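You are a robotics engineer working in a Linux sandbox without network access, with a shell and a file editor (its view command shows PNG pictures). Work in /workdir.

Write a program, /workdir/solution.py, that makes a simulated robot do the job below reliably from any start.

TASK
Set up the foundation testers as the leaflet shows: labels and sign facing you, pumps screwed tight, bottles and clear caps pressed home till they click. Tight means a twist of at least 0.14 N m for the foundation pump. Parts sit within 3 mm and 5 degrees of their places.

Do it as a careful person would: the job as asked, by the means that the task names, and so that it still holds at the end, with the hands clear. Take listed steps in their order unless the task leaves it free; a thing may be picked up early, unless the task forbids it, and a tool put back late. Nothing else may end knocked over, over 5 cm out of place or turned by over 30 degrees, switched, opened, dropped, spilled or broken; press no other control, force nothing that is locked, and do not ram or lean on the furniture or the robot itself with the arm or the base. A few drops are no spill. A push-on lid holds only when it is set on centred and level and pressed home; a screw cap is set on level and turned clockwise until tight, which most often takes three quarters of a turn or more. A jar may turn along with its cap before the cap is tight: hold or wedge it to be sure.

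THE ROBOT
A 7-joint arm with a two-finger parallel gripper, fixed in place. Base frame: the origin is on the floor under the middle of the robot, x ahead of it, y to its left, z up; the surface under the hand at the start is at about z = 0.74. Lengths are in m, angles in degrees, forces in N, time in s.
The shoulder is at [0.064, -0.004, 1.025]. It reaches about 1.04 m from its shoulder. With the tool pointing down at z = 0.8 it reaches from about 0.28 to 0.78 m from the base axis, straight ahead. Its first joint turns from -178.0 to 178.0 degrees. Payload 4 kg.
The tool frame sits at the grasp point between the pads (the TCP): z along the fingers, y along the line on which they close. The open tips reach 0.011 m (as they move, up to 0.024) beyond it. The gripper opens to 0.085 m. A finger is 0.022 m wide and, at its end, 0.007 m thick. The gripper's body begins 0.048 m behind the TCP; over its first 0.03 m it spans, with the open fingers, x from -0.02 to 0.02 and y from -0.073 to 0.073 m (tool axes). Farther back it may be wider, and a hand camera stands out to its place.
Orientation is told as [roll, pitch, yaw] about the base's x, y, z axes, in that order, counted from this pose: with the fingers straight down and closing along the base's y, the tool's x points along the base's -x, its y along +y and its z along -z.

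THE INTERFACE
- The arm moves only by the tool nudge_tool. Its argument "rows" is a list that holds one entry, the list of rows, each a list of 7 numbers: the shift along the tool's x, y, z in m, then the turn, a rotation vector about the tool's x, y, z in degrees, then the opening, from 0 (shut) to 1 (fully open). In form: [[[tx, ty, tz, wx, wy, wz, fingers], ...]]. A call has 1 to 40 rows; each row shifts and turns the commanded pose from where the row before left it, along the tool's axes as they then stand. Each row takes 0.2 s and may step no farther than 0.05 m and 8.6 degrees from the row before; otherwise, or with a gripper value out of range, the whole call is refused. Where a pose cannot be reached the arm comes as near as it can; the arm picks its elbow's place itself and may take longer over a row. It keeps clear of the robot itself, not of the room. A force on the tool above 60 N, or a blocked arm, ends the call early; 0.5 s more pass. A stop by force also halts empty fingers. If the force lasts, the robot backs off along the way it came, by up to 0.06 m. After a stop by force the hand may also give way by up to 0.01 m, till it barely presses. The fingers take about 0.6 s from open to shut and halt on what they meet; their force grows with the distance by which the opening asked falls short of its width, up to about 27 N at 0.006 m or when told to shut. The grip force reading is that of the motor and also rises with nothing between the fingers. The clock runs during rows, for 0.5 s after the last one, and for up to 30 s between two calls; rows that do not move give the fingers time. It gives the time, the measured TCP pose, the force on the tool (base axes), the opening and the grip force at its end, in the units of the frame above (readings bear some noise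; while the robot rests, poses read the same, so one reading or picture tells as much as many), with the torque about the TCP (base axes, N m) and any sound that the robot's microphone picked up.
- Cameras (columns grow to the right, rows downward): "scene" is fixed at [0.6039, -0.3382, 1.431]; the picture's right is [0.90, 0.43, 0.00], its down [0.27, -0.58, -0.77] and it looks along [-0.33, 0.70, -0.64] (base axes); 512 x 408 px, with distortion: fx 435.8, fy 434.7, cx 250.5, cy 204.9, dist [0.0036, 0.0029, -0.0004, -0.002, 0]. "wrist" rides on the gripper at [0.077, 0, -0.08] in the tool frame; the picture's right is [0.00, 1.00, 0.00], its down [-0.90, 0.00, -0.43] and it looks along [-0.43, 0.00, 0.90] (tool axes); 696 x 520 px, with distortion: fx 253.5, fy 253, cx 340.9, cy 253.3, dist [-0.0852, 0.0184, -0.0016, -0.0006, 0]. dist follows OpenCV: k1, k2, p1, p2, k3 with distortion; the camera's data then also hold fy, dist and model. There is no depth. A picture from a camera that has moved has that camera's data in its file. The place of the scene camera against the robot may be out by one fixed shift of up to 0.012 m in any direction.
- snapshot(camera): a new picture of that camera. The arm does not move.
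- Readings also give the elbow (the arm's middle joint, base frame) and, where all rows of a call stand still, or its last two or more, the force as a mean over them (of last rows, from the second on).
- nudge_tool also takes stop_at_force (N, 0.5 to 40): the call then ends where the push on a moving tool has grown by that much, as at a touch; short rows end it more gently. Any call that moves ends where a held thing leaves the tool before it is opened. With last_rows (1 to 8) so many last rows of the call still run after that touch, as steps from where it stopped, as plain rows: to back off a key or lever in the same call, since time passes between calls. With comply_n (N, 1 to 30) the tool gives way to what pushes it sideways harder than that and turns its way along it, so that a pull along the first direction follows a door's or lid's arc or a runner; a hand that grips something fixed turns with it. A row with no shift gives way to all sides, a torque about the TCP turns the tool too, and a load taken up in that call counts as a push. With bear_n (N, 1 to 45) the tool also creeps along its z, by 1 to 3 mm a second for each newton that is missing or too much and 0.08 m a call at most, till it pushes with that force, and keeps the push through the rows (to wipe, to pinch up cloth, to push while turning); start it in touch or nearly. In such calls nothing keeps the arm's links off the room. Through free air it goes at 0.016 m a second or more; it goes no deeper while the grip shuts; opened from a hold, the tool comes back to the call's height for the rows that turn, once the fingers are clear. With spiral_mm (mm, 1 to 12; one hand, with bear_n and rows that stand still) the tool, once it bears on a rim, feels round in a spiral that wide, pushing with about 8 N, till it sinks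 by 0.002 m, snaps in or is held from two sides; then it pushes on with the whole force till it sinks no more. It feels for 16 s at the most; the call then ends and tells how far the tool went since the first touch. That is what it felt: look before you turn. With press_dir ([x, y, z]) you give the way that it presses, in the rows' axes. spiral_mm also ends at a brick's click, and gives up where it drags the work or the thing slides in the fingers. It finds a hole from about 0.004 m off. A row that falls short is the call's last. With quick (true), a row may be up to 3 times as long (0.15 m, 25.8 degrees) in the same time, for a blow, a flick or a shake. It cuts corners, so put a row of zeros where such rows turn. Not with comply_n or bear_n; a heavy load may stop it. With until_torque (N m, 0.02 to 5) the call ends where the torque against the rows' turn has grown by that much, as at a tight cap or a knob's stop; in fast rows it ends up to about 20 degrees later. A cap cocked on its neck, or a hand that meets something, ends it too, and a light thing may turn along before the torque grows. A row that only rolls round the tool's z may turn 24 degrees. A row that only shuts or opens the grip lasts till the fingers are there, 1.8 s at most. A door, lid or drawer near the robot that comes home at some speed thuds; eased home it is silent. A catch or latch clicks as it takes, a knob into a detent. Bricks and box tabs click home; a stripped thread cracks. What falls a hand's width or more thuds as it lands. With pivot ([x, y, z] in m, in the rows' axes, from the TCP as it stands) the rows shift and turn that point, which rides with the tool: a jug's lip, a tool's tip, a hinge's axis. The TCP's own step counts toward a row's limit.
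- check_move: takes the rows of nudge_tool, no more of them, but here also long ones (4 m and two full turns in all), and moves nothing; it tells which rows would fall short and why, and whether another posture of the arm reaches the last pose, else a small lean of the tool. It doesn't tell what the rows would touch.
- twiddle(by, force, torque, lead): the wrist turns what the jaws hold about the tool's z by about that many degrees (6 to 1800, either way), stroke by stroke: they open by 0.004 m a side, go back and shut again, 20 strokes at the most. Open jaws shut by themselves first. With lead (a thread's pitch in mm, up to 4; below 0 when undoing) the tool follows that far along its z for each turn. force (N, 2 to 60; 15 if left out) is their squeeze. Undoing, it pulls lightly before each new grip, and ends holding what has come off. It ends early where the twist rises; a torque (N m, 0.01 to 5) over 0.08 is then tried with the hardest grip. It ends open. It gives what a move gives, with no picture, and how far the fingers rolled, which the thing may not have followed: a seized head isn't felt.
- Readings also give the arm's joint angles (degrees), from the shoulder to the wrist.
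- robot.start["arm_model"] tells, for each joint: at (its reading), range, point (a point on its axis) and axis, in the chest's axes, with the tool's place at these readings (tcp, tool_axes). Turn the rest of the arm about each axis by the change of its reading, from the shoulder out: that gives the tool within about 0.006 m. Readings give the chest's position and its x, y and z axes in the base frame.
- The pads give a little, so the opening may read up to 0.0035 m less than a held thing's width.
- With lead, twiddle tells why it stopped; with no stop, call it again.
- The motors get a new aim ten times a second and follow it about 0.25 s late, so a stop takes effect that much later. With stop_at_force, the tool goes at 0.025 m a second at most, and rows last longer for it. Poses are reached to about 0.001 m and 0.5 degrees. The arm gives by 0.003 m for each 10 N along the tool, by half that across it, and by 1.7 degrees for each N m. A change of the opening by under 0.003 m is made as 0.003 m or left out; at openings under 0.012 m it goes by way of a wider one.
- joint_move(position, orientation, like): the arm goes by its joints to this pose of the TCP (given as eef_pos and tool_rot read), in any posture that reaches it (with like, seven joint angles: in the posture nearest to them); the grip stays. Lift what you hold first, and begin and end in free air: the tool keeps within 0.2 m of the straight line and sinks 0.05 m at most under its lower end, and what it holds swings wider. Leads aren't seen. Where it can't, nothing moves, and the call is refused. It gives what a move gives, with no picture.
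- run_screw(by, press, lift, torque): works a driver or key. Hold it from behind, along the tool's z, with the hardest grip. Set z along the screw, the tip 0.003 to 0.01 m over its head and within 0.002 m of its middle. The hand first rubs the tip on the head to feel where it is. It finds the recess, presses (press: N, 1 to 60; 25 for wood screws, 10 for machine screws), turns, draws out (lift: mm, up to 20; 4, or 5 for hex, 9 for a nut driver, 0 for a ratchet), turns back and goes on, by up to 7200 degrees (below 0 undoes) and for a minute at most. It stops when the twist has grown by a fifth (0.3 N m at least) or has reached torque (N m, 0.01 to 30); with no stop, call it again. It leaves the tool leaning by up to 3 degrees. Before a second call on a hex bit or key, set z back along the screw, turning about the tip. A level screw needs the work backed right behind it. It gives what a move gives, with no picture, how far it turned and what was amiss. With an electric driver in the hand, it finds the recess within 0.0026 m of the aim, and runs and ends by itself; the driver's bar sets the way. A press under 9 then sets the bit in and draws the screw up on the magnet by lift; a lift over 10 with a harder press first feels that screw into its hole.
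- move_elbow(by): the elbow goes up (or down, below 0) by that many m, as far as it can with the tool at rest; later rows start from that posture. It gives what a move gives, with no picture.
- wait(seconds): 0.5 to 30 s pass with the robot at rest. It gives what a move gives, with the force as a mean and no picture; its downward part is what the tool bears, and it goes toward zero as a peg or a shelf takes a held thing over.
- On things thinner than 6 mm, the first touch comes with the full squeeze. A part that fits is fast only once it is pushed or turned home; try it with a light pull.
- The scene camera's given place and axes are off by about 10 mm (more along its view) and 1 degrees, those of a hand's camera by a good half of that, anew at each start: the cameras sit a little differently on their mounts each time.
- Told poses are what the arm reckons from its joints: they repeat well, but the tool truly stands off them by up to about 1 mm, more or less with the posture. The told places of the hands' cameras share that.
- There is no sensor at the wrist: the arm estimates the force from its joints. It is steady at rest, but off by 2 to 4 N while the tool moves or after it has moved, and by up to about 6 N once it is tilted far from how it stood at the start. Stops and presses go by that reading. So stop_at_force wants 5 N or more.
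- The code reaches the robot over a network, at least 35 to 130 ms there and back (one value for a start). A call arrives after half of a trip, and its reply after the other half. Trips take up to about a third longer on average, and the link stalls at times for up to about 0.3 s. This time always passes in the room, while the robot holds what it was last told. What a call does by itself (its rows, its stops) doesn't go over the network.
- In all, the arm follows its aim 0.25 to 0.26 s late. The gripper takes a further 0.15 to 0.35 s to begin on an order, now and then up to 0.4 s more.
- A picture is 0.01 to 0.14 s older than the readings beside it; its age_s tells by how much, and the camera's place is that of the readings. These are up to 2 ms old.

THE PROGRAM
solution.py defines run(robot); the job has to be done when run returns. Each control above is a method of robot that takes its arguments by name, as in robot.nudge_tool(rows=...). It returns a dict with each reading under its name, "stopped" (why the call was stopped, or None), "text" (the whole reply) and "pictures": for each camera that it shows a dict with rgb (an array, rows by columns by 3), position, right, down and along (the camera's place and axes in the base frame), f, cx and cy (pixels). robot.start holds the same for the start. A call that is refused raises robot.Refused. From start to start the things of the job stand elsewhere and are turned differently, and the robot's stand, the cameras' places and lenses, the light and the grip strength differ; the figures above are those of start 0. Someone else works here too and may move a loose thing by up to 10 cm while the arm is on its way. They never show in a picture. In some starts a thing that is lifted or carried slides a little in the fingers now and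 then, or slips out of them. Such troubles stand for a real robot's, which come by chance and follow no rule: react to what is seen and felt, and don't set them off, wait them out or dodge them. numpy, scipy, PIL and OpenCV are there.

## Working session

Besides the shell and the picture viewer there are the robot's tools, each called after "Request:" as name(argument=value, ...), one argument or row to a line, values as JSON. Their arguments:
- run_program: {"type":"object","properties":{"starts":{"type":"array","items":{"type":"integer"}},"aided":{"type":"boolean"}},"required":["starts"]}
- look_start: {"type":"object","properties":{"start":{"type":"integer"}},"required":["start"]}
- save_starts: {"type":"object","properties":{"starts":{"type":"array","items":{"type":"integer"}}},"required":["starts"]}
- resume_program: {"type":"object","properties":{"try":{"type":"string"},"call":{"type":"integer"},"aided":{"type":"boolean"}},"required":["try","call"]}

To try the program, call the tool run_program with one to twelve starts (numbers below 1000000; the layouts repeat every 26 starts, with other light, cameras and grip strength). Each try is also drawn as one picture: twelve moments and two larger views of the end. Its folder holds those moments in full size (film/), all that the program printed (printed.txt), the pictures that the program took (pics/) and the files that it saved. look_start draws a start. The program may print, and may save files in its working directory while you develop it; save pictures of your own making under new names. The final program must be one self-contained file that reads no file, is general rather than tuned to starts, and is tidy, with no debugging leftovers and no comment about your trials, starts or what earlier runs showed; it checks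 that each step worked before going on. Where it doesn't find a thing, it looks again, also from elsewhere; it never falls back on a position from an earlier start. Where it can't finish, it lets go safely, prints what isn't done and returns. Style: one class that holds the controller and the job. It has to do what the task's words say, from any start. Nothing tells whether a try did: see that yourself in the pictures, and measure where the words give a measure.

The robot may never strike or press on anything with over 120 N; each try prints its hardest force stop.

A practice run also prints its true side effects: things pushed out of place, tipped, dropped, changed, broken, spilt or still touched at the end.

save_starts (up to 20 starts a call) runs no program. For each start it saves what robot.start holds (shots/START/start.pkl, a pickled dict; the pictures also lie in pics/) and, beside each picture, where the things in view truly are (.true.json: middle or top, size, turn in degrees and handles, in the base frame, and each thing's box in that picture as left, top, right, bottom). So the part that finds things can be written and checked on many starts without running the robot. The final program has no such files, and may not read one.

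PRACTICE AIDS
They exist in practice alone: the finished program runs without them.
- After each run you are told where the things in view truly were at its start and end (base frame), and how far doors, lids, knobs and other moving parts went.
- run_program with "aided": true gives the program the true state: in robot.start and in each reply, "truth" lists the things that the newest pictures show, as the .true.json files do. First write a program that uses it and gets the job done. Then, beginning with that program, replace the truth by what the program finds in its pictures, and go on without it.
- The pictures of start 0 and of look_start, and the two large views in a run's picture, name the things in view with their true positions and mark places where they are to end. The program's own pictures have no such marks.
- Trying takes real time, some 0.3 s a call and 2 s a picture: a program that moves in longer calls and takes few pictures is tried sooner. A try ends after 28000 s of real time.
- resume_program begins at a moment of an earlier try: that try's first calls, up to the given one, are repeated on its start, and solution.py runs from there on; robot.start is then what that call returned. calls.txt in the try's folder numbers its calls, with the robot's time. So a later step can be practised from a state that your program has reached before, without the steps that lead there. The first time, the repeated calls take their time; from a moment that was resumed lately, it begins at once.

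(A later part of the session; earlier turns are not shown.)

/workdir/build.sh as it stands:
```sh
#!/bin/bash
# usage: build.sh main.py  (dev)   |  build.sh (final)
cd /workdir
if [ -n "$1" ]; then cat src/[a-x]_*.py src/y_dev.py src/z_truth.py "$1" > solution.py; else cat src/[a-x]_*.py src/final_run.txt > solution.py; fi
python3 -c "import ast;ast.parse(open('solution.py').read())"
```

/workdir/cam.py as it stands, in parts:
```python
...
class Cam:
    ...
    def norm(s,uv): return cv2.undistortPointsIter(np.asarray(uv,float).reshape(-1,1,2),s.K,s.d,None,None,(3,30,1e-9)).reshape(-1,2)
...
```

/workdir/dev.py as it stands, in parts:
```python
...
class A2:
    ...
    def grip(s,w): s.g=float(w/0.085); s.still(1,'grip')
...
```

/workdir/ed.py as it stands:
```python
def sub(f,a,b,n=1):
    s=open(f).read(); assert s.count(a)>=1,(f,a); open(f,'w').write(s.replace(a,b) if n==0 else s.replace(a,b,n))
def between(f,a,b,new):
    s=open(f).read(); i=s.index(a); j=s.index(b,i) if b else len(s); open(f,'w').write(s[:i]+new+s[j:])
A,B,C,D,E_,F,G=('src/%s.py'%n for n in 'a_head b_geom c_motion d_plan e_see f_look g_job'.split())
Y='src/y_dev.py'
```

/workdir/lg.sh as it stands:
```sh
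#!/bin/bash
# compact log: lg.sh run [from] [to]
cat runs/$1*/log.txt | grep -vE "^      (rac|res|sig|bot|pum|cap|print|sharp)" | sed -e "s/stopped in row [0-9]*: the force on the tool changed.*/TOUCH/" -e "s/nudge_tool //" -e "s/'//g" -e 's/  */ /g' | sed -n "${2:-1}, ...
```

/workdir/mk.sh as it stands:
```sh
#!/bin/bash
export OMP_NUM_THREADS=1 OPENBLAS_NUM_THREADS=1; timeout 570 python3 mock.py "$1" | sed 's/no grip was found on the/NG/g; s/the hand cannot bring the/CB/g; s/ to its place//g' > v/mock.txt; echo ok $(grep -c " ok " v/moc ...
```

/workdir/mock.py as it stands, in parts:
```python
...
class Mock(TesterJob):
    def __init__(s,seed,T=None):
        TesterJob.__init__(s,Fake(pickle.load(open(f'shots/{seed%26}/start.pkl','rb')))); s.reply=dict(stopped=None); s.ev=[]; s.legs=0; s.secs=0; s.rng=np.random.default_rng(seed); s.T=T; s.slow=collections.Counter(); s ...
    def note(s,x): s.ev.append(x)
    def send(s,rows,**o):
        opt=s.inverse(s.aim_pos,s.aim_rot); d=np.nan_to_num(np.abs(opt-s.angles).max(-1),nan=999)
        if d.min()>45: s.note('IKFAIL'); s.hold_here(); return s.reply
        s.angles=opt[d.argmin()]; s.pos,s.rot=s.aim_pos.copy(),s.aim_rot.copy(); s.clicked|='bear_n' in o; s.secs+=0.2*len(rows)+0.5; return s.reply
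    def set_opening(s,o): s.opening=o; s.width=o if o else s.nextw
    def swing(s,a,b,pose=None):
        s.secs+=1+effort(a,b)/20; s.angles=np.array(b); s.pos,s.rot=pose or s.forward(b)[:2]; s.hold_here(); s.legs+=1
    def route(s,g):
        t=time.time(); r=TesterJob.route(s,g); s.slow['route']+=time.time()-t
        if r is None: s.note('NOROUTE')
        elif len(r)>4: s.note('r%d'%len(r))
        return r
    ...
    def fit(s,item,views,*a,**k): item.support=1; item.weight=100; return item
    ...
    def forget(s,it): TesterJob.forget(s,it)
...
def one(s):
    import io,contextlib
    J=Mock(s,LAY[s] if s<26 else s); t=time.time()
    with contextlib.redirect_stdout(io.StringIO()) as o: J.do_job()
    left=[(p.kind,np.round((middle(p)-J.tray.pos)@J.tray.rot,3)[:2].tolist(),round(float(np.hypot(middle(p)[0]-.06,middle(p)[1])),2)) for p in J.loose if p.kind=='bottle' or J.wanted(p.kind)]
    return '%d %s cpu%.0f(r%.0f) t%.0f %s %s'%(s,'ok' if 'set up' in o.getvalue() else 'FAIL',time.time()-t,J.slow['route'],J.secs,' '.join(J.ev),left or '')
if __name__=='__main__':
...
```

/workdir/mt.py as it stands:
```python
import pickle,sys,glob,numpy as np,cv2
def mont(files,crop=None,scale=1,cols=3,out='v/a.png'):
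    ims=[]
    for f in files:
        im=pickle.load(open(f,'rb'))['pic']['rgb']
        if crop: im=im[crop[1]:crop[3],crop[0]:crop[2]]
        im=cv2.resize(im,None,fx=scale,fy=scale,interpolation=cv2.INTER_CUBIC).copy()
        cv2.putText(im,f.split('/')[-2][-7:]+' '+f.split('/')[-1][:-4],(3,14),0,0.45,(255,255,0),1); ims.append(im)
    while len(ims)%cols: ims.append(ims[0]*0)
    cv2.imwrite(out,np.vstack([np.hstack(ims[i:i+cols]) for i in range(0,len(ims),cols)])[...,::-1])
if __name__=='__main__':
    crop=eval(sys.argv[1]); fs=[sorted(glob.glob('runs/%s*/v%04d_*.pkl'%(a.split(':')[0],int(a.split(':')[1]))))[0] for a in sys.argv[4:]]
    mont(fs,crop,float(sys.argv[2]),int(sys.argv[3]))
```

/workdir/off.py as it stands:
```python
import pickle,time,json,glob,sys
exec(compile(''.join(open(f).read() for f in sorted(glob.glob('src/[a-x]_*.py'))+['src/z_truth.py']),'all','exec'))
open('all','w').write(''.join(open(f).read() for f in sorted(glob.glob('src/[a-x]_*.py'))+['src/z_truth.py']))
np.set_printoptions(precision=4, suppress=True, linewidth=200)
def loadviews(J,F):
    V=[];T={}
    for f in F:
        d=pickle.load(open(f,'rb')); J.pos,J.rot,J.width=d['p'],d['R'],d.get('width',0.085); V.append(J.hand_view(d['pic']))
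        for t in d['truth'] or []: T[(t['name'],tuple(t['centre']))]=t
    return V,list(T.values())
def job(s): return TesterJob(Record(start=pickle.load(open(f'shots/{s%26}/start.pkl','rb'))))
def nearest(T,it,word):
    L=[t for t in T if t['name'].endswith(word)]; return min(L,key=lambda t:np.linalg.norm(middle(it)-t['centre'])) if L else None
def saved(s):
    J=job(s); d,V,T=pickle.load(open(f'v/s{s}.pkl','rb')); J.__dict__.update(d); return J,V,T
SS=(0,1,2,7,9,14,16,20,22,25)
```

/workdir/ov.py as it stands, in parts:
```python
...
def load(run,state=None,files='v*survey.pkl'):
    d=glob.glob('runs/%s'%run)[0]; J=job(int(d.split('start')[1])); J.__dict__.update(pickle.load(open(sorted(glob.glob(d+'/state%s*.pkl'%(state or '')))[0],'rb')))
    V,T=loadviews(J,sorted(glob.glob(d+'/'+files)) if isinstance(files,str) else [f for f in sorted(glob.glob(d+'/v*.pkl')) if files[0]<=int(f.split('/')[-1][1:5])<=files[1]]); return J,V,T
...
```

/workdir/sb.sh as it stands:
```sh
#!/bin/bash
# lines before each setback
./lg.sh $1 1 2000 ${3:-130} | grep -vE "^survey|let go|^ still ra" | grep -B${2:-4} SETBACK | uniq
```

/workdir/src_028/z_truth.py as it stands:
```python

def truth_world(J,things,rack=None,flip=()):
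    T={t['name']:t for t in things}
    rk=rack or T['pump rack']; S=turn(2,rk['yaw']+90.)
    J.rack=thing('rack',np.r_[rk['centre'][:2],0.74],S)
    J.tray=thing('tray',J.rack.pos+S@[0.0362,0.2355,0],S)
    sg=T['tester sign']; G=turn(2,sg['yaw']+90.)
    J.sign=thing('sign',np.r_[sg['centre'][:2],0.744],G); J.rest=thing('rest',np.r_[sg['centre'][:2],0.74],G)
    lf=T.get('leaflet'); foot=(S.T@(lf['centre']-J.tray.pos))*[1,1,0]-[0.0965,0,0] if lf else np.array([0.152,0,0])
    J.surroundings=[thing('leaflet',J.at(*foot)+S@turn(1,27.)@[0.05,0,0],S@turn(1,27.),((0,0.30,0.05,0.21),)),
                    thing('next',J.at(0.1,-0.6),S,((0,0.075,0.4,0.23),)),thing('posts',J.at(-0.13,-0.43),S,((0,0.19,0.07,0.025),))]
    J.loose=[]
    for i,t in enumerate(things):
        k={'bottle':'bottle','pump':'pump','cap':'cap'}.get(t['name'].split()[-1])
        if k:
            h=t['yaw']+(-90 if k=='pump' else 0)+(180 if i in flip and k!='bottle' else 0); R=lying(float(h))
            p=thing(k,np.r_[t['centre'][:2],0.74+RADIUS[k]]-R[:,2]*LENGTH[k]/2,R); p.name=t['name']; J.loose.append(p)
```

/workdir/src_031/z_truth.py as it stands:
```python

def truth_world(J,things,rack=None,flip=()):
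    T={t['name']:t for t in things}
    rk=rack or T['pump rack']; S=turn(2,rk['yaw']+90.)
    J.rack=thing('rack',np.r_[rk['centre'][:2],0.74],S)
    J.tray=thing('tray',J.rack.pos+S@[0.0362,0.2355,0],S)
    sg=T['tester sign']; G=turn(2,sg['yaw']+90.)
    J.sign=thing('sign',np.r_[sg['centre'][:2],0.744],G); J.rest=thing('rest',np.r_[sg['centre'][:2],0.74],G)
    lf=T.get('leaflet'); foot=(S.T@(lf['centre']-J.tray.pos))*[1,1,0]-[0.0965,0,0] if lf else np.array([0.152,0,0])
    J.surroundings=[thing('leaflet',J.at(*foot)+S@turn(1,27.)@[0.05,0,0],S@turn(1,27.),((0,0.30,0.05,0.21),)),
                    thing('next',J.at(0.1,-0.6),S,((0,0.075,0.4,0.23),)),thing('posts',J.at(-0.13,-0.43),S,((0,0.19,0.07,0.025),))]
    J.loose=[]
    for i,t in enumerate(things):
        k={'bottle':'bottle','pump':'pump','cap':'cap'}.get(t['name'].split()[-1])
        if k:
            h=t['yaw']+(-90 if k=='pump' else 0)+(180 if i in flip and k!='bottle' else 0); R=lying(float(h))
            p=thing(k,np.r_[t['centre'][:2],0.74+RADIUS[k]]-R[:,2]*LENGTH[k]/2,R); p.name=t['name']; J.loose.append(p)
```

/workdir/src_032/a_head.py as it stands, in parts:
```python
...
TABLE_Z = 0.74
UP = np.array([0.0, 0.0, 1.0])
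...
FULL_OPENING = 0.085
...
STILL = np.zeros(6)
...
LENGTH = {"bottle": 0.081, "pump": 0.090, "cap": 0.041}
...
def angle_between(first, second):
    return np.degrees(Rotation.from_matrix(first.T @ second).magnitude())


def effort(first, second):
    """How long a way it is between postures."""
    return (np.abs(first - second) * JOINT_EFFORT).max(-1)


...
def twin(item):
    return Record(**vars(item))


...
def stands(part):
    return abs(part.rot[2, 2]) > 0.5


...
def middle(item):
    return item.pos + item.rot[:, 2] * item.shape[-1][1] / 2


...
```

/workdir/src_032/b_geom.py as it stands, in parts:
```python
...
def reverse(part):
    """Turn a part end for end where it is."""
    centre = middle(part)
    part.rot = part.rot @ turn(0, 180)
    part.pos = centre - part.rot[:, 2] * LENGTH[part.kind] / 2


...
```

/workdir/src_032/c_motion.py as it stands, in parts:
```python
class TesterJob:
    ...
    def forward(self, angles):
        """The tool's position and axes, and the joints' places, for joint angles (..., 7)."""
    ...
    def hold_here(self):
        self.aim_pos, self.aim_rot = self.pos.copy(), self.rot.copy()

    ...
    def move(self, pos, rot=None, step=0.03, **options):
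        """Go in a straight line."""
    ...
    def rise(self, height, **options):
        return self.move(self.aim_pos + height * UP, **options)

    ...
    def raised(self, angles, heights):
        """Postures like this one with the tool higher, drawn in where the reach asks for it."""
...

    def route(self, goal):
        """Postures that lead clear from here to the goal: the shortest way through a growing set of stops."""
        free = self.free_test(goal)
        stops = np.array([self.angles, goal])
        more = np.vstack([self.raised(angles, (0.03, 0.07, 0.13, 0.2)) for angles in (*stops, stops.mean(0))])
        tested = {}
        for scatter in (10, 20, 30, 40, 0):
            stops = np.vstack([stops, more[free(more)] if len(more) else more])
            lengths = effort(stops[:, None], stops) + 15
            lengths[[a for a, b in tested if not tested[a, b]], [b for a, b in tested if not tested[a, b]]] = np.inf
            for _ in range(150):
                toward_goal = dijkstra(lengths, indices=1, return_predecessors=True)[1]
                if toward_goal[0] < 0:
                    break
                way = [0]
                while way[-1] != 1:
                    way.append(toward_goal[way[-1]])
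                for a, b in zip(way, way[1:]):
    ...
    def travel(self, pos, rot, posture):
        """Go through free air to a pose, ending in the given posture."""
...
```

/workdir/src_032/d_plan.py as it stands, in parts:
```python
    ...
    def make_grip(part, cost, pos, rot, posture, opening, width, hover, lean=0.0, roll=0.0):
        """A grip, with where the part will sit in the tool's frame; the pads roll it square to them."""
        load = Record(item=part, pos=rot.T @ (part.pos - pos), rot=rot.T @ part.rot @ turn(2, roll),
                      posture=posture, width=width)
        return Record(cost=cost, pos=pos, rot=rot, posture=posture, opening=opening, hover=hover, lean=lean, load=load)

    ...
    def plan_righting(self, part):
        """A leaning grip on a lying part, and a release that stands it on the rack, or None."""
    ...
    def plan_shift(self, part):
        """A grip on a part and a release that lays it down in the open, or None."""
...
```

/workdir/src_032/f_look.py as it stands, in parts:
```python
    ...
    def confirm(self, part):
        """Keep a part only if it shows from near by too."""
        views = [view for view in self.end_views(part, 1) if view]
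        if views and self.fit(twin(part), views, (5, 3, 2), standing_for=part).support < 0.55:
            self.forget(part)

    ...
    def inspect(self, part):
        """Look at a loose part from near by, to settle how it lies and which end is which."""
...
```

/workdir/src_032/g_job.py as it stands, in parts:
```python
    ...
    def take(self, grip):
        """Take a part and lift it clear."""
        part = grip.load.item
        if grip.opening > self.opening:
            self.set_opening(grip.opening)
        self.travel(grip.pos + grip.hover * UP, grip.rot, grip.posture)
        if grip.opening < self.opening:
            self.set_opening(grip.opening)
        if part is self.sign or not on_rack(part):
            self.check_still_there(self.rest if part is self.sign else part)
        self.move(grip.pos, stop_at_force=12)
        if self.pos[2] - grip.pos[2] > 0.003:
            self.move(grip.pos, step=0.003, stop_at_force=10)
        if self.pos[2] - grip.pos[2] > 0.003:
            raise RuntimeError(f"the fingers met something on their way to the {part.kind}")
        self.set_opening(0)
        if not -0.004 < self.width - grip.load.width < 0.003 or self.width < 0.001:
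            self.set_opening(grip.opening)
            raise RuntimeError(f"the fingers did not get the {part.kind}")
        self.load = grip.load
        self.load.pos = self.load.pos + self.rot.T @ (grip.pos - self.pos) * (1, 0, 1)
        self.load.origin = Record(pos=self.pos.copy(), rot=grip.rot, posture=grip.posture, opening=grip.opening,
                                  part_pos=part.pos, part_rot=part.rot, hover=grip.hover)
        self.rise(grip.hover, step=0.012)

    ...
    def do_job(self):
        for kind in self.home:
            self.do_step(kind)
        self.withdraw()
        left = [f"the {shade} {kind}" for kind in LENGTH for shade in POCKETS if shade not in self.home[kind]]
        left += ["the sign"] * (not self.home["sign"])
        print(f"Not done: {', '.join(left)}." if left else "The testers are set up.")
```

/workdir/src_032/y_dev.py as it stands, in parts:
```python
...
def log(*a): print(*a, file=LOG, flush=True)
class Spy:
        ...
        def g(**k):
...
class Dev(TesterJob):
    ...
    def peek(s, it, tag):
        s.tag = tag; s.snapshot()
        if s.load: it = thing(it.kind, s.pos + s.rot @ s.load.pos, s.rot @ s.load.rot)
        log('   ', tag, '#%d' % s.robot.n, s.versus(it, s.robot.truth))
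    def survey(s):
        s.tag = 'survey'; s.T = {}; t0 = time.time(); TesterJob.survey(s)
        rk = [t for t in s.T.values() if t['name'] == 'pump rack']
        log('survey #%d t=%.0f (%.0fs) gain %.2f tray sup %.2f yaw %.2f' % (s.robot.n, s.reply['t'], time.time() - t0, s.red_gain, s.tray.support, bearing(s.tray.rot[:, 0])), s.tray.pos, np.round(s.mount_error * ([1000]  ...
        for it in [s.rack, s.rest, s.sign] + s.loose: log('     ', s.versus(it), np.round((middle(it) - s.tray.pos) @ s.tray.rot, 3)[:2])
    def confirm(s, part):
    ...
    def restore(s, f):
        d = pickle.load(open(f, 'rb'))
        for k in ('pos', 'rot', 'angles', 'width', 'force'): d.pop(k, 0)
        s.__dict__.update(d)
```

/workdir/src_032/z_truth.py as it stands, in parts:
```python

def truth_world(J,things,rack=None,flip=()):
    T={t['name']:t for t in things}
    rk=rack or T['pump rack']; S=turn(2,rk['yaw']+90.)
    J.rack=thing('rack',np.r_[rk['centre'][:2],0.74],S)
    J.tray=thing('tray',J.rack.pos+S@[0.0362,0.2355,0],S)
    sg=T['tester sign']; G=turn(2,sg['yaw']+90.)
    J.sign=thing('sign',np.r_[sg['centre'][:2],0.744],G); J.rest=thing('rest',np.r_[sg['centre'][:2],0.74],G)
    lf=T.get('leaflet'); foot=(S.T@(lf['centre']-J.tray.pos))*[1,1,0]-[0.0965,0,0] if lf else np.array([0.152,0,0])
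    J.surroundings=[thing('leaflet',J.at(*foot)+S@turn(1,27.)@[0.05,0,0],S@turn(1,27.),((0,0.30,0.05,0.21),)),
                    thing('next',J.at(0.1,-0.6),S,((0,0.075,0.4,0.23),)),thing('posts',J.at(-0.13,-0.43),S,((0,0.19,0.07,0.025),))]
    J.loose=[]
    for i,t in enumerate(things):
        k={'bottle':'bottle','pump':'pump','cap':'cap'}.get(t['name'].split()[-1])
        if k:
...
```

```bash
cd /workdir && sed -n '180,192p' runs/032_start87/calls.txt | cut -c1-260; echo; sed -n '506,518p' runs/032_start78/calls.txt | cut -c1-260; ./lg.sh 032_start102 1 30 170; python3 mt.py "(0,0,696,380)" 0.9 2 032_start87:186 032_start87:237
```

```text
180 426.1 s snapshot
181 431.7 s joint_move
182 435.5 s joint_move
183 437.3 s joint_move
184 439.0 s joint_move
185 440.7 s nudge_tool
186 440.8 s snapshot
187 444.4 s nudge_tool
188 446.1 s nudge_tool
189 447.7 s nudge_tool
190 451.4 s nudge_tool
191 453.0 s nudge_tool
192 458.1 s joint_move

506 1299.1 s snapshot
507 1304.2 s joint_move
508 1308.6 s joint_move
509 1310.1 s nudge_tool
510 1310.2 s snapshot
511 1313.6 s nudge_tool
512 1315.0 s nudge_tool
513 1316.8 s nudge_tool
514 1319.6 s joint_move
515 1321.5 s joint_move
516 1322.2 s nudge_tool
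517 1324.0 s nudge_tool
518 1328.0 s joint_move
survey #50 t=116 (180s) gain 1.01 tray sup 0.95 yaw 45.06 [0.5168 0.397 0.74 ] [-2.4 -2.4 -3.4 0.1 0.5 -0.1]
== bottle #50 t=116
 sign before sig^ d(1.1,-0.6,0.0) y90 t1 s0.00/0
 sign seen #60 sig^ d(-2.3,-0.7,0.0) y90 t1 s0.78/57
 take #60 t=164 sign cost 3.1 lean 0.0 open 0.043 [ 43. 69. 0. 24. -45. 89. 94.]
 still rest s1.00/27 shift 1.0
 #67 {} z=0.9409 F=[-0.8, -0.5, -1.5] w=0.0000 [stopped in row 5: the held thing left the tool; the commanded pose is now the measured one]
!! SETBACK #67 the sign slipped out of the fingers
survey #108 t=257 (93s) gain 1.01 tray sup 0.95 yaw 45.06 [0.5168 0.397 0.74 ] [-2.4 -2.4 -3.4 0.1 0.5 -0.1]
== bottle #108 t=257
 sign before sig^ d(2.0,0.8,0.0) y90 t1 s0.00/0
 sign seen #117 sig^ d(-1.3,-0.7,0.0) y90 t1 s0.90/70
 take #117 t=301 sign cost 3.3 lean 0.0 open 0.043 [ 43. 69. 0. 23. -45. 90. 93.]
 still rest s1.00/25 shift 0.9
 carry cost 0.6 w 0.0028 [ 61. 58. 0. 47. 43. 90. -112.]
 held #129 sig^ d(0.1,-2.6,-1.6) y90 t3 s0.00/0
 #135 {stop_at_force: 6} z=0.9145 F=[-2.3, -0.2, 1.6] w=0.0028 ["TOUCH
 #136 {stop_at_force: 6} z=0.9140 F=[-2.3, 1.4, 2.0] w=0.0028 ["TOUCH
 #140 {stop_at_force: 6} z=0.9144 F=[-0.9, -0.8, 1.3] w=0.0028 ["TOUCH
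 #141 {stop_at_force: 6} z=0.9140 F=[-0.8, 0.0, 2.6] w=0.0028 ["TOUCH
 #146 {stop_at_force: 6} z=0.9139 F=[-2.1, -0.5, 2.5] w=0.0028 ["TOUCH
 #147 {stop_at_force: 6} z=0.9131 F=[-0.3, 1.1, 1.7] w=0.0028 ["TOUCH
 #154 {stop_at_force: 6} z=0.9136 F=[-0.8, 0.0, 0.7] w=0.0028 ["TOUCH
 #155 {stop_at_force: 6} z=0.9138 F=[-0.5, 0.8, 2.7] w=0.0028 ["TOUCH
 #159 {stop_at_force: 6} z=0.9239 F=[-1.0, 0.2, 1.0] w=0.0028 ["TOUCH
 #160 {stop_at_force: 6} z=0.9234 F=[-0.6, 1.1, -0.5] w=0.0028 ["TOUCH
 #164 {stop_at_force: 6} z=0.9140 F=[-2.5, 0.3, 1.1] w=0.0031 ["TOUCH
 #165 {stop_at_force: 6} z=0.9139 F=[-2.7, 0.5, 2.7] w=0.0031 ["TOUCH
 #173 {stop_at_force: 6} z=0.9015 F=[-1.3, -0.3, -0.9] w=0.0028 ["TOUCH
 #174 {stop_at_force: 6} z=0.9013 F=[-0.7, -0.7, 2.1] w=0.0028 ["TOUCH
```

View /workdir/v/a.png

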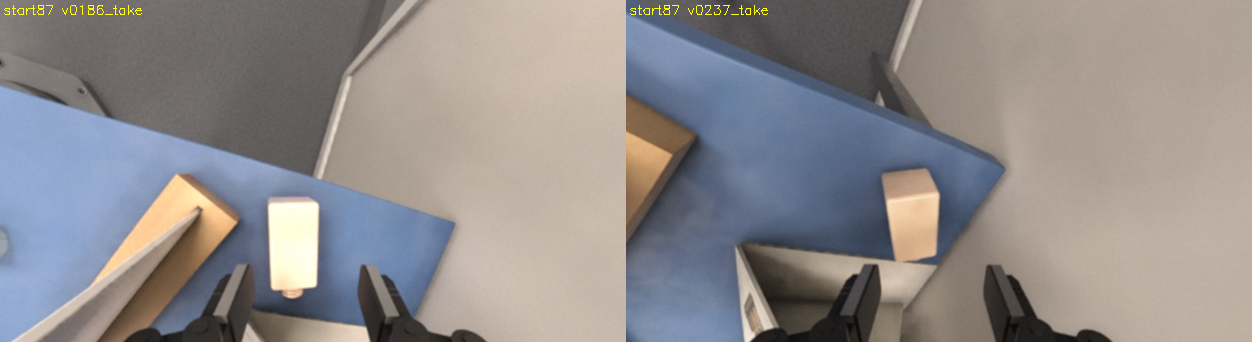

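```bash
cd /workdir && ./lg.sh 032_start102 31 62 150; sed -n '2,13p;73,86p' runs/032_start87/log.txt | grep -E "boti|res|sig" | cut -c1-120
```

```text
 let go at [0.7 4. 3. ]
 left #177 sig^ d(-3.9,-0.2,0.0) y90 t3 s0.90/70
 inspect #183 boti=i-0.14 d(0.3,-0.2,0.0) y1 t90 s0.81/121
 take #183 t=392 bottle cost 6.4 lean -20.0 open 0.056 [ 69. 73. 0. 20. 19. 70. -89.]
 still bottle s0.98/48 shift 0.9
 carry cost 1.5 w 0.0372 [ 87. 40. 0. 92. 23. 57. -121.]
 held #192 bot?=i9.00 d(-0.7,-1.1,-0.1) y-91 t90 s0.00/0
 #198 {stop_at_force: 6} z=0.7828 F=[-1.2, 0.9, -0.4] w=0.0364 ["TOUCH
 let go at [ 0.5 -0. 0.5]
 left #201 boti=i-0.14 d(0.8,-0.5,0.0) y0 t90 s0.81/121
 sign before sig^ d(-3.9,-0.2,0.0) y90 t3 s0.90/70
 sign seen #212 sig^ d(2.7,-0.2,0.0) y90 t3 s0.89/101
 take #212 t=449 sign cost 2.2 lean 0.0 open 0.043 [ 61. 57. 0. 50. 43. 89. -113.]
 still rest s0.00/0 shift 0.0
 carry cost 1.5 w 0.0028 [ 43. 68. 0. 26. -45. 89. 94.]
 held #224 sig^ d(-0.2,2.8,-1.7) y90 t2 s0.00/0
 #230 {stop_at_force: 6} z=0.9127 F=[-0.3, -0.6, 0.0] w=0.0028 ["TOUCH
 #231 {stop_at_force: 6} z=0.9125 F=[-0.9, -1.4, 1.2] w=0.0028 ["TOUCH
 #236 {stop_at_force: 6} z=0.9128 F=[-1.7, -1.7, 0.0] w=0.0028 ["TOUCH
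 #237 {stop_at_force: 6} z=0.9125 F=[-0.8, -1.0, 1.3] w=0.0028 ["TOUCH
 #244 {stop_at_force: 6} z=0.9125 F=[-1.0, -0.6, -0.5] w=0.0028 ["TOUCH
 #245 {stop_at_force: 6} z=0.9121 F=[-0.4, -1.1, 1.5] w=0.0028 ["TOUCH
 #252 {stop_at_force: 6} z=0.9128 F=[-1.1, -1.4, -0.8] w=0.0028 ["TOUCH
 #253 {stop_at_force: 6} z=0.9126 F=[0.2, -2.0, 0.3] w=0.0028 ["TOUCH
 #260 {stop_at_force: 6} z=0.9184 F=[-0.3, -0.2, 0.2] w=0.0028 ["TOUCH
 #261 {stop_at_force: 6} z=0.9177 F=[-0.3, -0.4, -0.2] w=0.0028 ["TOUCH
 #268 {stop_at_force: 6} z=0.9171 F=[-1.6, -0.3, -1.2] w=0.0028 ["TOUCH
 #269 {stop_at_force: 6} z=0.9163 F=[-1.1, -0.8, 0.2] w=0.0028 ["TOUCH
 #275 {stop_at_force: 6} z=0.8937 F=[-1.0, -1.2, 0.2] w=0.0028 ["TOUCH
 let go at [ 0.2 -4.5 0.8]
 left #278 sig^ d(-1.5,-4.2,0.0) y90 t1 s0.89/101
 inspect #286 boti=i-0.10 d(0.5,-0.3,0.0) y1 t90 s0.81/121
      res^ d(0.2,0.9,0.0) y90 t0 s0.96/196 [0.077 0.234]
      sig^ d(1.7,-0.5,0.0) y90 t1 s0.00/0 [0.077 0.234]
      boti=i-0.08 d(-0.6,0.8,0.0) y0 t90 s0.74/122 [0.187 0.289]
      res^ d(0.3,1.4,0.0) y90 t0 s0.78/109 [0.077 0.234]
      sig^ d(1.8,-0.0,0.0) y90 t1 s0.00/0 [0.077 0.234]
      boti=i-0.01 d(-0.6,0.6,0.0) y-4 t90 s0.72/80 [0.283 0.283]
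  inspect #233 boti=i-0.04 d(0.1,0.9,0.0) y-3 t90 s0.72/80
```

```bash
cd /workdir && cat > t23.py <<'E'
from mock import *
J=Mock(78); J.__dict__.update(pickle.load(open('runs/032_start78/state0496.pkl','rb')))
d=pickle.load(open(glob.glob('runs/032_start78/v0510*')[0],'rb'))
for t in d['truth']:
    if 'cap' in t['name']: print((t['centre']-J.tray.pos)@J.tray.rot,t['yaw'])
print((d['p']-J.tray.pos)@J.tray.rot)
for c in [p for p in J.loose if p.kind=='cap']:
    if np.linalg.norm(middle(c)-d['p'])>0.12: continue
    for k in range(2):
        reverse(c); pl=J.plan_righting(c)
        if not pl: continue
        print(np.round(pl[0].posture),np.round(pl[1].posture))
        J.angles=pl[0].posture; J.load=pl[0].load; J.opening=0; J.width=.032
        st=J.route(pl[1].posture); J.load=None
        for a,b in zip(st,st[1:]): print(np.round((J.forward(np.linspace(a,b,6))[0]-J.tray.pos)@J.tray.rot,3).tolist())
E
python3 t23.py
cat > x14.py <<'E'
def run(robot):
    J=Dev(robot); J.restore('/workdir/runs/032_start87/state0227.pkl'); J.hold_here(); J.opening=FULL_OPENING
    b=[p for p in J.loose if p.kind=='bottle'][0]; J.inspect(b); g=J.plan_shift(b)[0]
    log(g.load.pos, g.lean, g.cost, g.load.width)
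    J.travel(g.pos+g.hover*UP,g.rot,g.posture); J.set_opening(g.opening); J.peek(b,'hover')
    J.move(g.pos,stop_at_force=12); log(J.reply['text']); log((J.pos-g.pos)@g.rot, angle_between(J.rot,g.rot)); J.peek(b,'down')
    J.set_opening(0); log(J.reply['text']); J.peek(b,'shut')
    J.send([STILL]*5); log(J.reply['text']); J.rise(0.03,step=.01); log(J.reply['text']); J.peek(b,'up')
E
./build.sh x14.py
```

```text
[-0.2048  0.0187  0.016 ] 20.0
[-0.1784  0.2484  0.016 ] -159.0
[ 0.0341 -0.1569  0.016 ] -104.0
[-0.2121  0.0047  0.0973]
[  1.  35.   0. 138. -63.  48. -16.] [ -3.  45.   0.  87. -52.  63. 124.]
[[-0.216, 0.002, 0.1], [-0.161, -0.049, 0.099], [-0.111, -0.1, 0.105], [-0.065, -0.15, 0.116], [-0.025, -0.198, 0.131], [0.009, -0.245, 0.15]]
[  88.   46.   20.  103.   12.   70. -150.] [38. 51.  0. 76. 34. 86. 39.]
[[-0.2, 0.035, 0.097], [-0.179, 0.019, 0.112], [-0.16, -0.0, 0.128], [-0.143, -0.022, 0.146], [-0.129, -0.046, 0.165], [-0.117, -0.071, 0.185]]
[[-0.117, -0.071, 0.185], [-0.106, -0.1, 0.178], [-0.097, -0.13, 0.171], [-0.09, -0.161, 0.163], [-0.085, -0.194, 0.155], [-0.083, -0.227, 0.147]]
```

Request:
resume_program(
  try="032_start87",
  call=227,
  aided=true,
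)

```text
start 87: the program ran to its end; ended at 559 s after 18 calls; force stops 0; side effects: pump bottle ivory is still touched; picture: runs/033_start87/film.png
truly, at the start (base frame, m): tester sign middle [0.478, 0.475, 0.824], turned -71.0 degrees; square ivory bottle middle [0.514, 0.591, 0.758], turned -29.0 degrees; foundation pump middle [0.624, -0.062, 0.753], turned -129.0 degrees; clear pump cap middle [0.532, 0.158, 0.756], turned 132.0 degrees; square honey bottle middle [0.382, 0.248, 0.758], turned -80.0 degrees; foundation pump middle [0.549, 0.038, 0.753], turned -172.0 degrees; clear pump cap middle [0.386, 0.386, 0.756], turned 56.0 degrees; square mocha bottle middle [0.637, 0.351, 0.758], turned 34.0 degrees; foundation pump middle [0.463, 0.194, 0.753], turned 171.0 degrees; clear pump cap middle [0.738, 0.239, 0.756], turned -23.0 degrees; pump rack middle [0.728, 0.064, 0.771], turned -45.0 degrees
truly, at the end (base frame, m): tester sign middle [0.478, 0.475, 0.824], turned -71.0 degrees; square ivory bottle middle [0.586, 0.653, 0.785], turned -108.0 degrees; foundation pump middle [0.624, -0.062, 0.753], turned -129.0 degrees; clear pump cap middle [0.532, 0.158, 0.756], turned 132.0 degrees; square honey bottle middle [0.58, 0.247, 0.789], turned -45.0 degrees; foundation pump middle [0.549, 0.038, 0.753], turned -172.0 degrees; clear pump cap middle [0.386, 0.386, 0.756], turned 56.0 degrees; square mocha bottle middle [0.626, 0.201, 0.789], turned -45.0 degrees; clear pump cap middle [0.738, 0.239, 0.756], turned -23.0 degrees; sign rest middle [0.476, 0.475, 0.753], turned -71.0 degrees; leaflet middle [0.761, 0.438, 0.873], turned -45.0 degrees
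```

```bash
cd /workdir && grep -vE "^(chest|elbow|t:|stops so|truth|joint)" runs/033_start87/log.txt | cut -c1-170; ls runs/033_start87/*.pkl | tail -4; python3 - <<'E'
import glob; from mt import mont
mont(sorted(glob.glob('runs/033_start87/v*.pkl'))[-4:],(100,0,600,400),1.0,2)
E
```

```text
  inspect #7 boti=i-0.04 d(0.4,0.6,0.0) y-3 t90 s0.72/80
[-0.0132  0.      0.0162] -20.0 8.232413512302104 0.036
    hover #11 boti=i-0.04 d(0.4,0.6,0.0) y-3 t90 s0.72/80
eef_pos: [0.5526, 0.6598, 0.7777]
tool_rot: [-15.9, 19.3, 156.8]
contact_force: [4.6, -2.2, 0.5]
wrist_torque: [0.06, 0.47, 0.21]
width: 0.0559
gripper_force: 0.1
[ 0.0003 -0.0004 -0.0005] 0.1659543654339324
    down #13 boti=i-0.04 d(0.4,0.6,0.0) y-3 t90 s0.72/80
eef_pos: [0.5525, 0.6602, 0.7793]
tool_rot: [-16.3, 19.4, 156.8]
contact_force: [4.8, -1.0, 2.6]
mean force: [4.63, -1.5, 1.73]
wrist_torque: [0.12, 0.42, 0.2]
width: 0.0403
gripper_force: 28.6
    shut #15 boti=i-0.04 d(-0.3,-0.1,0.0) y90 t90 s0.72/80
eef_pos: [0.5524, 0.6601, 0.7793]
tool_rot: [-16.3, 19.4, 156.8]
contact_force: [4.7, -1.2, 2.6]
mean force: [4.8, -1.09, 2.61]
wrist_torque: [0.12, 0.42, 0.21]
width: 0.0403
gripper_force: 29.0
eef_pos: [0.5528, 0.6593, 0.8063]
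tool_rot: [-15.9, 19.3, 156.9]
contact_force: [3.1, -2.2, -0.9]
wrist_torque: [0.16, 0.31, 0.28]
width: 0.0395
gripper_force: 26.6
    up #18 boti=i-0.04 d(-1.0,-0.9,26.0) y90 t90 s0.72/80
runs/033_start87/v0011_hover.pkl
runs/033_start87/v0013_down.pkl
runs/033_start87/v0015_shut.pkl
runs/033_start87/v0018_up.pkl
```

View /workdir/v/a.png

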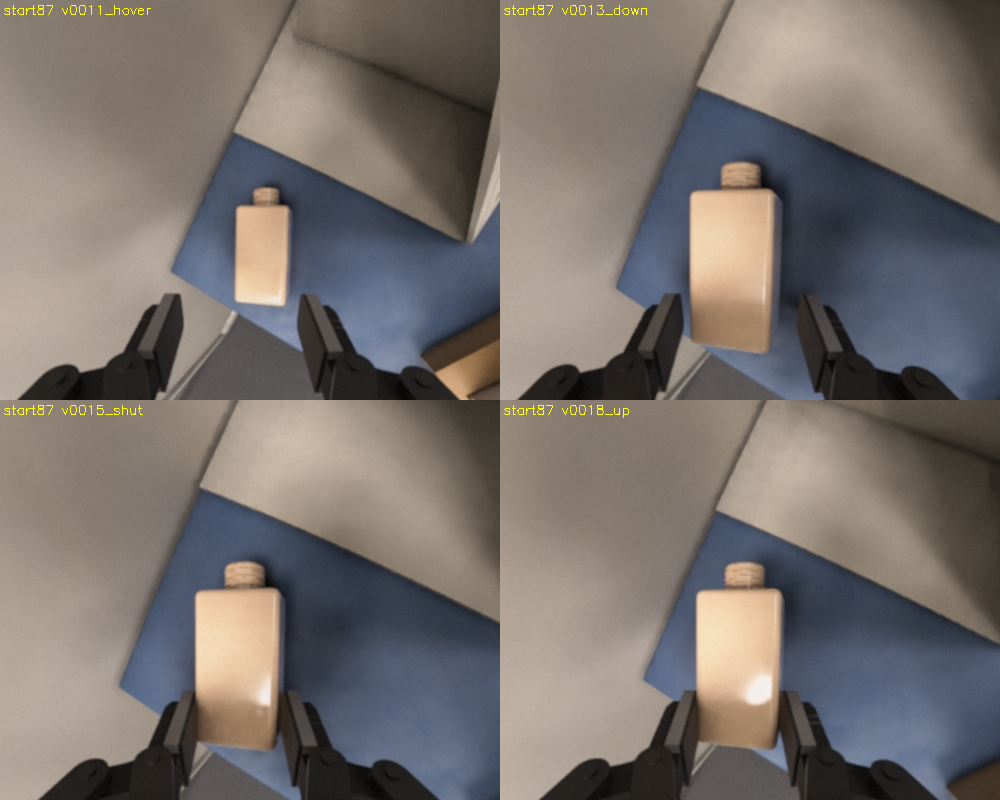

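```bash
cd /workdir && sed -n '251,292p' runs/032_start78/log.txt | grep -vE "^      (rac|res|sig|print|sharp)" | cut -c1-130; echo; grep -h -A1 "confirm" runs/032_start{81,92,99,100,102,103,87}/log.txt | grep -v "^--" | paste - - | sed 's/  */ /g' | cut -c1-150; echo; for s in 99 100 102; do ./sb.sh 032_start$s 3; done
```

```text
!! SETBACK #636 no loose cap was found
survey #674 t=1656 (96s) gain 0.96 tray sup 0.97 yaw 45.05 [0.4099 0.3607 0.74  ] [-2.5 -1.4 -1.8  0.3  0.2 -0.2]
== cap #674 t=1656
!! SETBACK #674 no loose cap was found
  confirm #713 astray cap d(-306.0,-128.0,86.4) y-60 t0 s0.83/21 [0.296 0.194 0.011]
survey #713 t=1756 (113s) gain 0.96 tray sup 0.97 yaw 45.05 [0.4099 0.3607 0.74  ] [-2.5 -1.4 -1.8  0.3  0.2 -0.2]
      cap d(-306.0,-128.0,86.4) y-60 t0 s0.83/21 [0.296 0.194]
== cap #713 t=1756
  inspect #713 cap d(-306.0,-128.0,86.4) y-60 t0 s0.83/21
  drag #713
!! SETBACK #713 no grip was found on the cap
  confirm #753 astray cap^ d(-30.4,77.6,46.5) y-151 t0 s0.56/20 [ 0.021 -0.077  0.05 ]
      still cap s0.15/-38 shift 4.0
  confirm #759 astray cap d(-319.3,194.7,89.8) y88 t0 s0.73/22 [ 0.31  -0.195  0.007]
survey #759 t=1910 (125s) gain 0.96 tray sup 0.97 yaw 45.05 [0.4099 0.3607 0.74  ] [-2.5 -1.4 -1.8  0.3  0.2 -0.2]
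      cap d(-319.3,194.7,89.8) y88 t0 s0.73/22 [ 0.31  -0.195]
== cap #759 t=1910
  inspect #759 cap d(-319.3,194.7,89.8) y88 t0 s0.73/22
  drag #759
!! SETBACK #759 no grip was found on the cap
survey #800 t=2036 (115s) gain 0.96 tray sup 0.97 yaw 45.05 [0.4099 0.3607 0.74  ] [-2.5 -1.4 -1.8  0.3  0.2 -0.2]
== cap #800 t=2036
!! SETBACK #800 no loose cap was found
survey #843 t=2160 (109s) gain 0.96 tray sup 0.97 yaw 45.05 [0.4099 0.3607 0.74  ] [-2.5 -1.4 -1.8  0.3  0.2 -0.2]
== cap #843 t=2160
!! SETBACK #843 no loose cap was found
  confirm #882 astray cap d(-0.3,31.8,63.1) y126 t0 s0.71/27 [-0.01   0.034  0.034]

 confirm #55 cap d(1.5,-1.3,0.0) y1 t90 s0.66/44 [-0.201 0.281 0.016]	 still cap s0.76/70 shift 2.4
 confirm #51 astray pum d(-0.6,0.2,-0.5) y-48 t101 s0.82/116 [-0.122 -0.333 0.018]	 still pump s0.91/69 shift 1.2
 confirm #163 astray pum d(-0.3,-0.1,-0.7) y-47 t101 s0.85/124 [-0.122 -0.332 0.018]	 still pump s0.91/68 shift 0.7
 confirm #330 cap d(-1.8,1.1,0.0) y180 t90 s0.73/52 [ 0.096 -0.118 0.016]	 still cap s0.71/35 shift 2.0
 confirm #393 cap d(-2.2,1.1,0.0) y179 t90 s0.74/41 [ 0.097 -0.118 0.016]	 still cap s0.68/28 shift 2.3
 confirm #455 cap d(-1.7,1.0,0.0) y180 t90 s0.87/53 [ 0.096 -0.118 0.016]	 still cap s0.73/33 shift 1.2
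 confirm #506 cap d(-1.5,0.9,0.0) y-180 t90 s0.76/49 [ 0.096 -0.118 0.016]	 still cap s0.70/33 shift 1.1

 #112 {bear_n: 26} z=0.8123 F=[-4.4, -5.9, 26.1] w=0.0359 [heard: snap]
 left #115 bot^i=i0.06 d(-0.1,-0.4,0.5) y90 t0 s0.94/167
== bottle #115 t=265
!! SETBACK #121 the bottle is not where it was seen
 #497 {bear_n: 24, spiral_mm: 5} z=0.8558 F=[0.7, 1.6, -0.5] w=0.0325 [the tool went since the first touch: [-0.0013, -0.0009, -0.
 left #500 cap^ d(-1.6,-0.3,0.5) y175 t0 s0.74/60
== cap #500 t=1281
!! SETBACK #507 the cap is not where it was seen
 take #60 t=164 sign cost 3.1 lean 0.0 open 0.043 [ 43. 69. 0. 24. -45. 89. 94.]
 still rest s1.00/27 shift 1.0
 #67 {} z=0.9409 F=[-0.8, -0.5, -1.5] w=0.0000 [stopped in row 5: the held thing left the tool; the commanded pose is now the meas
!! SETBACK #67 the sign slipped out of the fingers
--
 #635 {stop_at_force: 5} z=0.7890 F=[-1.8, -0.9, 1.2] w=0.0000 ["TOUCH
 #636 {bear_n: 6, press_dir: [0.0, -0.1770847403195833, 0.984195607969242]} z=0.7868 F=[-4.2, 0.6, 4.7] w=0.0000 []
 dragged #638 pum d(1.3,11.6,0.0) y-88 t90 s0.76/76
!! SETBACK #638 the pump lay too tight for a grip
```

```bash
cd /workdir && python3 - <<'E'
from ed import *
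sub(D,'''                      posture=posture, width=width)
''','''                      posture=posture, width=width, widest=width + 0.003)
        if part.kind == "bottle" and not stands(part):
            load.widest += width * abs(np.sin(np.radians(roll)))
''')
sub(G,"        if not -0.004 < self.width - grip.load.width < 0.003 or self.width < 0.001:","        if not max(grip.load.width - 0.004, 0.001) < self.width < grip.load.widest:")
sub(F,'''        if views and self.fit(twin(part), views, (5, 3, 2), standing_for=part).support < 0.55:
            self.forget(part)''','''        if self.fit(twin(part), views, (5, 3, 2), standing_for=part).support < 0.55 if views else part.astray:
            self.forget(part)''')
sub('mock.py',"        s.secs+=1+effort(a,b)/20;","""        if s.load:
            P=(s.forward(np.linspace(a,b,8))[0]-s.tray.pos)@s.tray.rot; w=effort(a,b)/8
            s.path+=[(z,max(-.24-x,abs(y)-.345),w) for x,y,z in P]
        s.secs+=1+effort(a,b)/20;""")
sub('mock.py',"s.ev=[];","s.ev=[]; s.path=[];")
sub('mock.py',"    return '%d %s cpu","    z,e,w=np.array(J.path).T; J.ev.insert(0,'len%.0f zmean%.3f hi%.2f zmax%.2f edge%.2f emax%.3f'%(w.sum(),z@w/w.sum(),(z>.2)@w/w.sum(),z.max(),(e>-.04)@w/w.sum(),e.max()))\n    return '%d %s cpu")
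E
./mk.sh "range(0,26,2)" . | cut -c1-100
```

```text
ok 13 of 13
0 ok cpu21(r3) t644 len1308 zmean0.171 hi0.28 zmax0.33 edge0.00 emax-0.029 B1 b2 B2 b0 B1 B1 b0 P3 P
2 ok cpu24(r2) t620 len1147 zmean0.188 hi0.39 zmax0.33 edge0.04 emax0.035 B2 b0 B2 b1 B4 B1 b0 P7 p1
4 ok cpu28(r2) t607 len1145 zmean0.182 hi0.34 zmax0.33 edge0.04 emax-0.027 B1 b0 B1 b1 B1 b1 P0 P5 p
6 ok cpu26(r2) t599 len1091 zmean0.175 hi0.29 zmax0.33 edge0.09 emax0.067 B1 b0 B2 b0 B0 B1 b0 P6 p1
8 ok cpu28(r3) t568 len1063 zmean0.171 hi0.25 zmax0.32 edge0.00 emax-0.046 B2 b0 B2 b0 B0 B1 b0 P6 p
10 ok cpu34(r2) t596 len1189 zmean0.171 hi0.27 zmax0.32 edge0.08 emax0.038 B1 b0 B2 b0 B0 B1 b0 P7 p
12 ok cpu28(r3) t617 len1195 zmean0.173 hi0.32 zmax0.33 edge0.05 emax-0.023 B2 b0 B2 b0 B0 B1 b1 P4 
14 ok cpu27(r2) t635 len1201 zmean0.168 hi0.23 zmax0.28 edge0.02 emax0.003 B2 b0 B3 b0 B3 b0 P3 P6 p
16 ok cpu27(r3) t650 len1157 zmean0.169 hi0.24 zmax0.37 edge0.02 emax-0.034 B0 B1 b0 B0 B1 b0 B0 B1 
18 ok cpu30(r3) t628 len1199 zmean0.158 hi0.17 zmax0.33 edge0.07 emax-0.018 B4 b0 B4 b0 B0 B1 b0 P0 
20 ok cpu38(r4) t631 len1178 zmean0.172 hi0.32 zmax0.32 edge0.00 emax-0.054 B3 b0 B3 b0 B5 b0 P0 P6 
22 ok cpu35(r4) t606 len1270 zmean0.168 hi0.24 zmax0.41 edge0.07 emax-0.017 B2 b0 B1 B1 b0 B1 B1 b0 
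24 ok cpu38(r3) t720 len1481 zmean0.178 hi0.29 zmax0.32 edge0.11 emax0.022 s3 B6 s2 B1 b0 B3 r5 b0 B
```

```bash
cd /workdir && python3 - <<'E'
from ed import *
sub(C,'''        more = np.vstack([self.raised(angles, (0.03, 0.07, 0.13, 0.2)) for angles in (*stops, stops.mean(0))])''',
'''        more = np.vstack([self.raised(angles, (0.015, 0.04, 0.07, 0.1, 0.14, 0.2))
                          for angles in np.linspace(*stops, 5 if self.load else 3)])''')
sub(C,'''            lengths = effort(stops[:, None], stops) + 15
''','''            lengths = (effort(stops[:, None], stops) + 15) * self.hazard((stops[:, None] + stops) / 2)
''')
sub(C,'''    def route(self, goal):''','''    def hazard(self, angles):
        """How much a way through these postures counts: a load is best carried low and over the table."""
        if not self.load:
            return 1
        pos = self.forward(angles)[0]
        middle_of_table = ((pos - self.table.pos) @ self.table.rot)[..., :2]
        overhang = (np.abs(middle_of_table) - self.table.shape[0][2:]).max(-1)
        return 1 + 20 * np.maximum(pos[..., 2] - TABLE_Z - 0.15, 0) + 40 * np.maximum(overhang + 0.06, 0)

    def route(self, goal):''')
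sub(C,'''        middle_of_table = ((pos - self.table.pos) @ self.table.rot)[..., :2]
        overhang = (np.abs(middle_of_table) - self.table.shape[0][2:]).max(-1)''','''        overhang = (np.abs((pos - self.table.pos) @ self.table.rot)[..., :2] - self.table.shape[0][2:]).max(-1)''')
E
./mk.sh "range(0,26,2)" . | cut -c1-100
```

```text
ok 13 of 13
0 ok cpu27(r5) t650 len1306 zmean0.143 hi0.05 zmax0.24 edge0.00 emax-0.029 B1 b2 B2 b0 B1 B1 b0 P3 P
2 ok cpu35(r6) t620 len1130 zmean0.159 hi0.10 zmax0.25 edge0.00 emax-0.023 B2 b0 B2 b1 B4 B1 b0 P7 p
4 ok cpu30(r4) t614 len1152 zmean0.153 hi0.05 zmax0.21 edge0.03 emax-0.026 B1 b0 B1 b1 B1 b1 P0 P5 p
6 ok cpu30(r4) t597 len1083 zmean0.148 hi0.06 zmax0.22 edge0.01 emax-0.017 B1 b0 B2 b0 B0 B1 b0 P6 p
8 ok cpu30(r4) t569 len1070 zmean0.152 hi0.08 zmax0.21 edge0.00 emax-0.046 B2 b0 B2 b0 B0 B1 b0 P6 p
10 ok cpu36(r4) t600 len1193 zmean0.151 hi0.10 zmax0.25 edge0.02 emax-0.038 B1 b0 B2 b0 B0 B1 b0 P7 
12 ok cpu23(r3) t625 len1224 zmean0.149 hi0.06 zmax0.22 edge0.02 emax-0.031 B2 b0 B2 b0 B0 B1 b1 P4 
14 ok cpu28(r5) t638 len1199 zmean0.150 hi0.04 zmax0.25 edge0.00 emax-0.072 B2 b0 B3 b0 B3 b0 P3 P6 
16 ok cpu30(r5) t651 len1122 zmean0.145 hi0.09 zmax0.25 edge0.02 emax-0.034 B0 B1 b0 B0 B1 b0 B0 B1 
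18 ok cpu28(r4) t626 len1168 zmean0.148 hi0.05 zmax0.21 edge0.05 emax-0.019 B4 b0 B4 b0 B0 B1 b0 P0 
20 ok cpu36(r6) t629 len1143 zmean0.150 hi0.06 zmax0.22 edge0.00 emax-0.054 B3 b0 B3 b0 B5 b0 P0 P6 
22 ok cpu34(r5) t600 len1192 zmean0.152 hi0.08 zmax0.35 edge0.05 emax-0.020 B2 b0 B1 B1 b0 B1 B1 b0 
24 ok cpu35(r5) t721 len1482 zmean0.158 hi0.15 zmax0.28 edge0.00 emax-0.043 s3 B6 s2 B1 b0 B3 r5 b0 
```

```bash
cd /workdir && cat > x13.py <<'E'
MOST_SETBACKS = 3
class Dropper(Dev):
    def maybe(s, p):
        if s.load and s.load.item.kind != 'sign' and s.drops < 7 and s.setbacks < 1 and s.rng.random() < p:
            s.drops += 1; it = s.load.item
            log('  DROP #%d' % s.robot.n, it.kind, 'from', np.round((s.pos + s.rot @ s.load.pos - s.tray.pos) @ s.tray.rot, 3), 'tilt %.0f' % np.degrees(np.arccos((s.rot @ s.load.rot)[2, 2])))
            s.set_opening(s.load.width + 0.015); s.set_opening(0)
    def swing(s, *a): Dev.swing(s, *a); s.maybe(0.13)
    def take(s, g): Dev.take(s, g); s.maybe(0.13)
def run(robot):
    J = Dropper(robot); J.drops = 0; J.rng = np.random.default_rng(int(abs(robot.start['pictures']['wrist']['rgb'].sum()))); J.do_job()
E
python3 - <<'E'
from ed import *
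sub(Y,'''        for it in [s.rack, s.rest, s.sign] + s.loose:''','''        for t in s.T.values():
            k = t['name'].split()[-1]
            if k in LENGTH and not any(p.kind == k and np.linalg.norm(middle(p) - t['centre']) < 0.008 for p in s.loose + s.fitted): log('  UNFOUND', k, np.round((t['centre'] - s.tray.pos) @ s.tray.rot, 3), 'tilt', t['tilt'], 'yaw', t['yaw'])
        for it in [s.rack, s.rest, s.sign] + s.loose:''')
E
./build.sh x13.py
```

```text
(no output)
```

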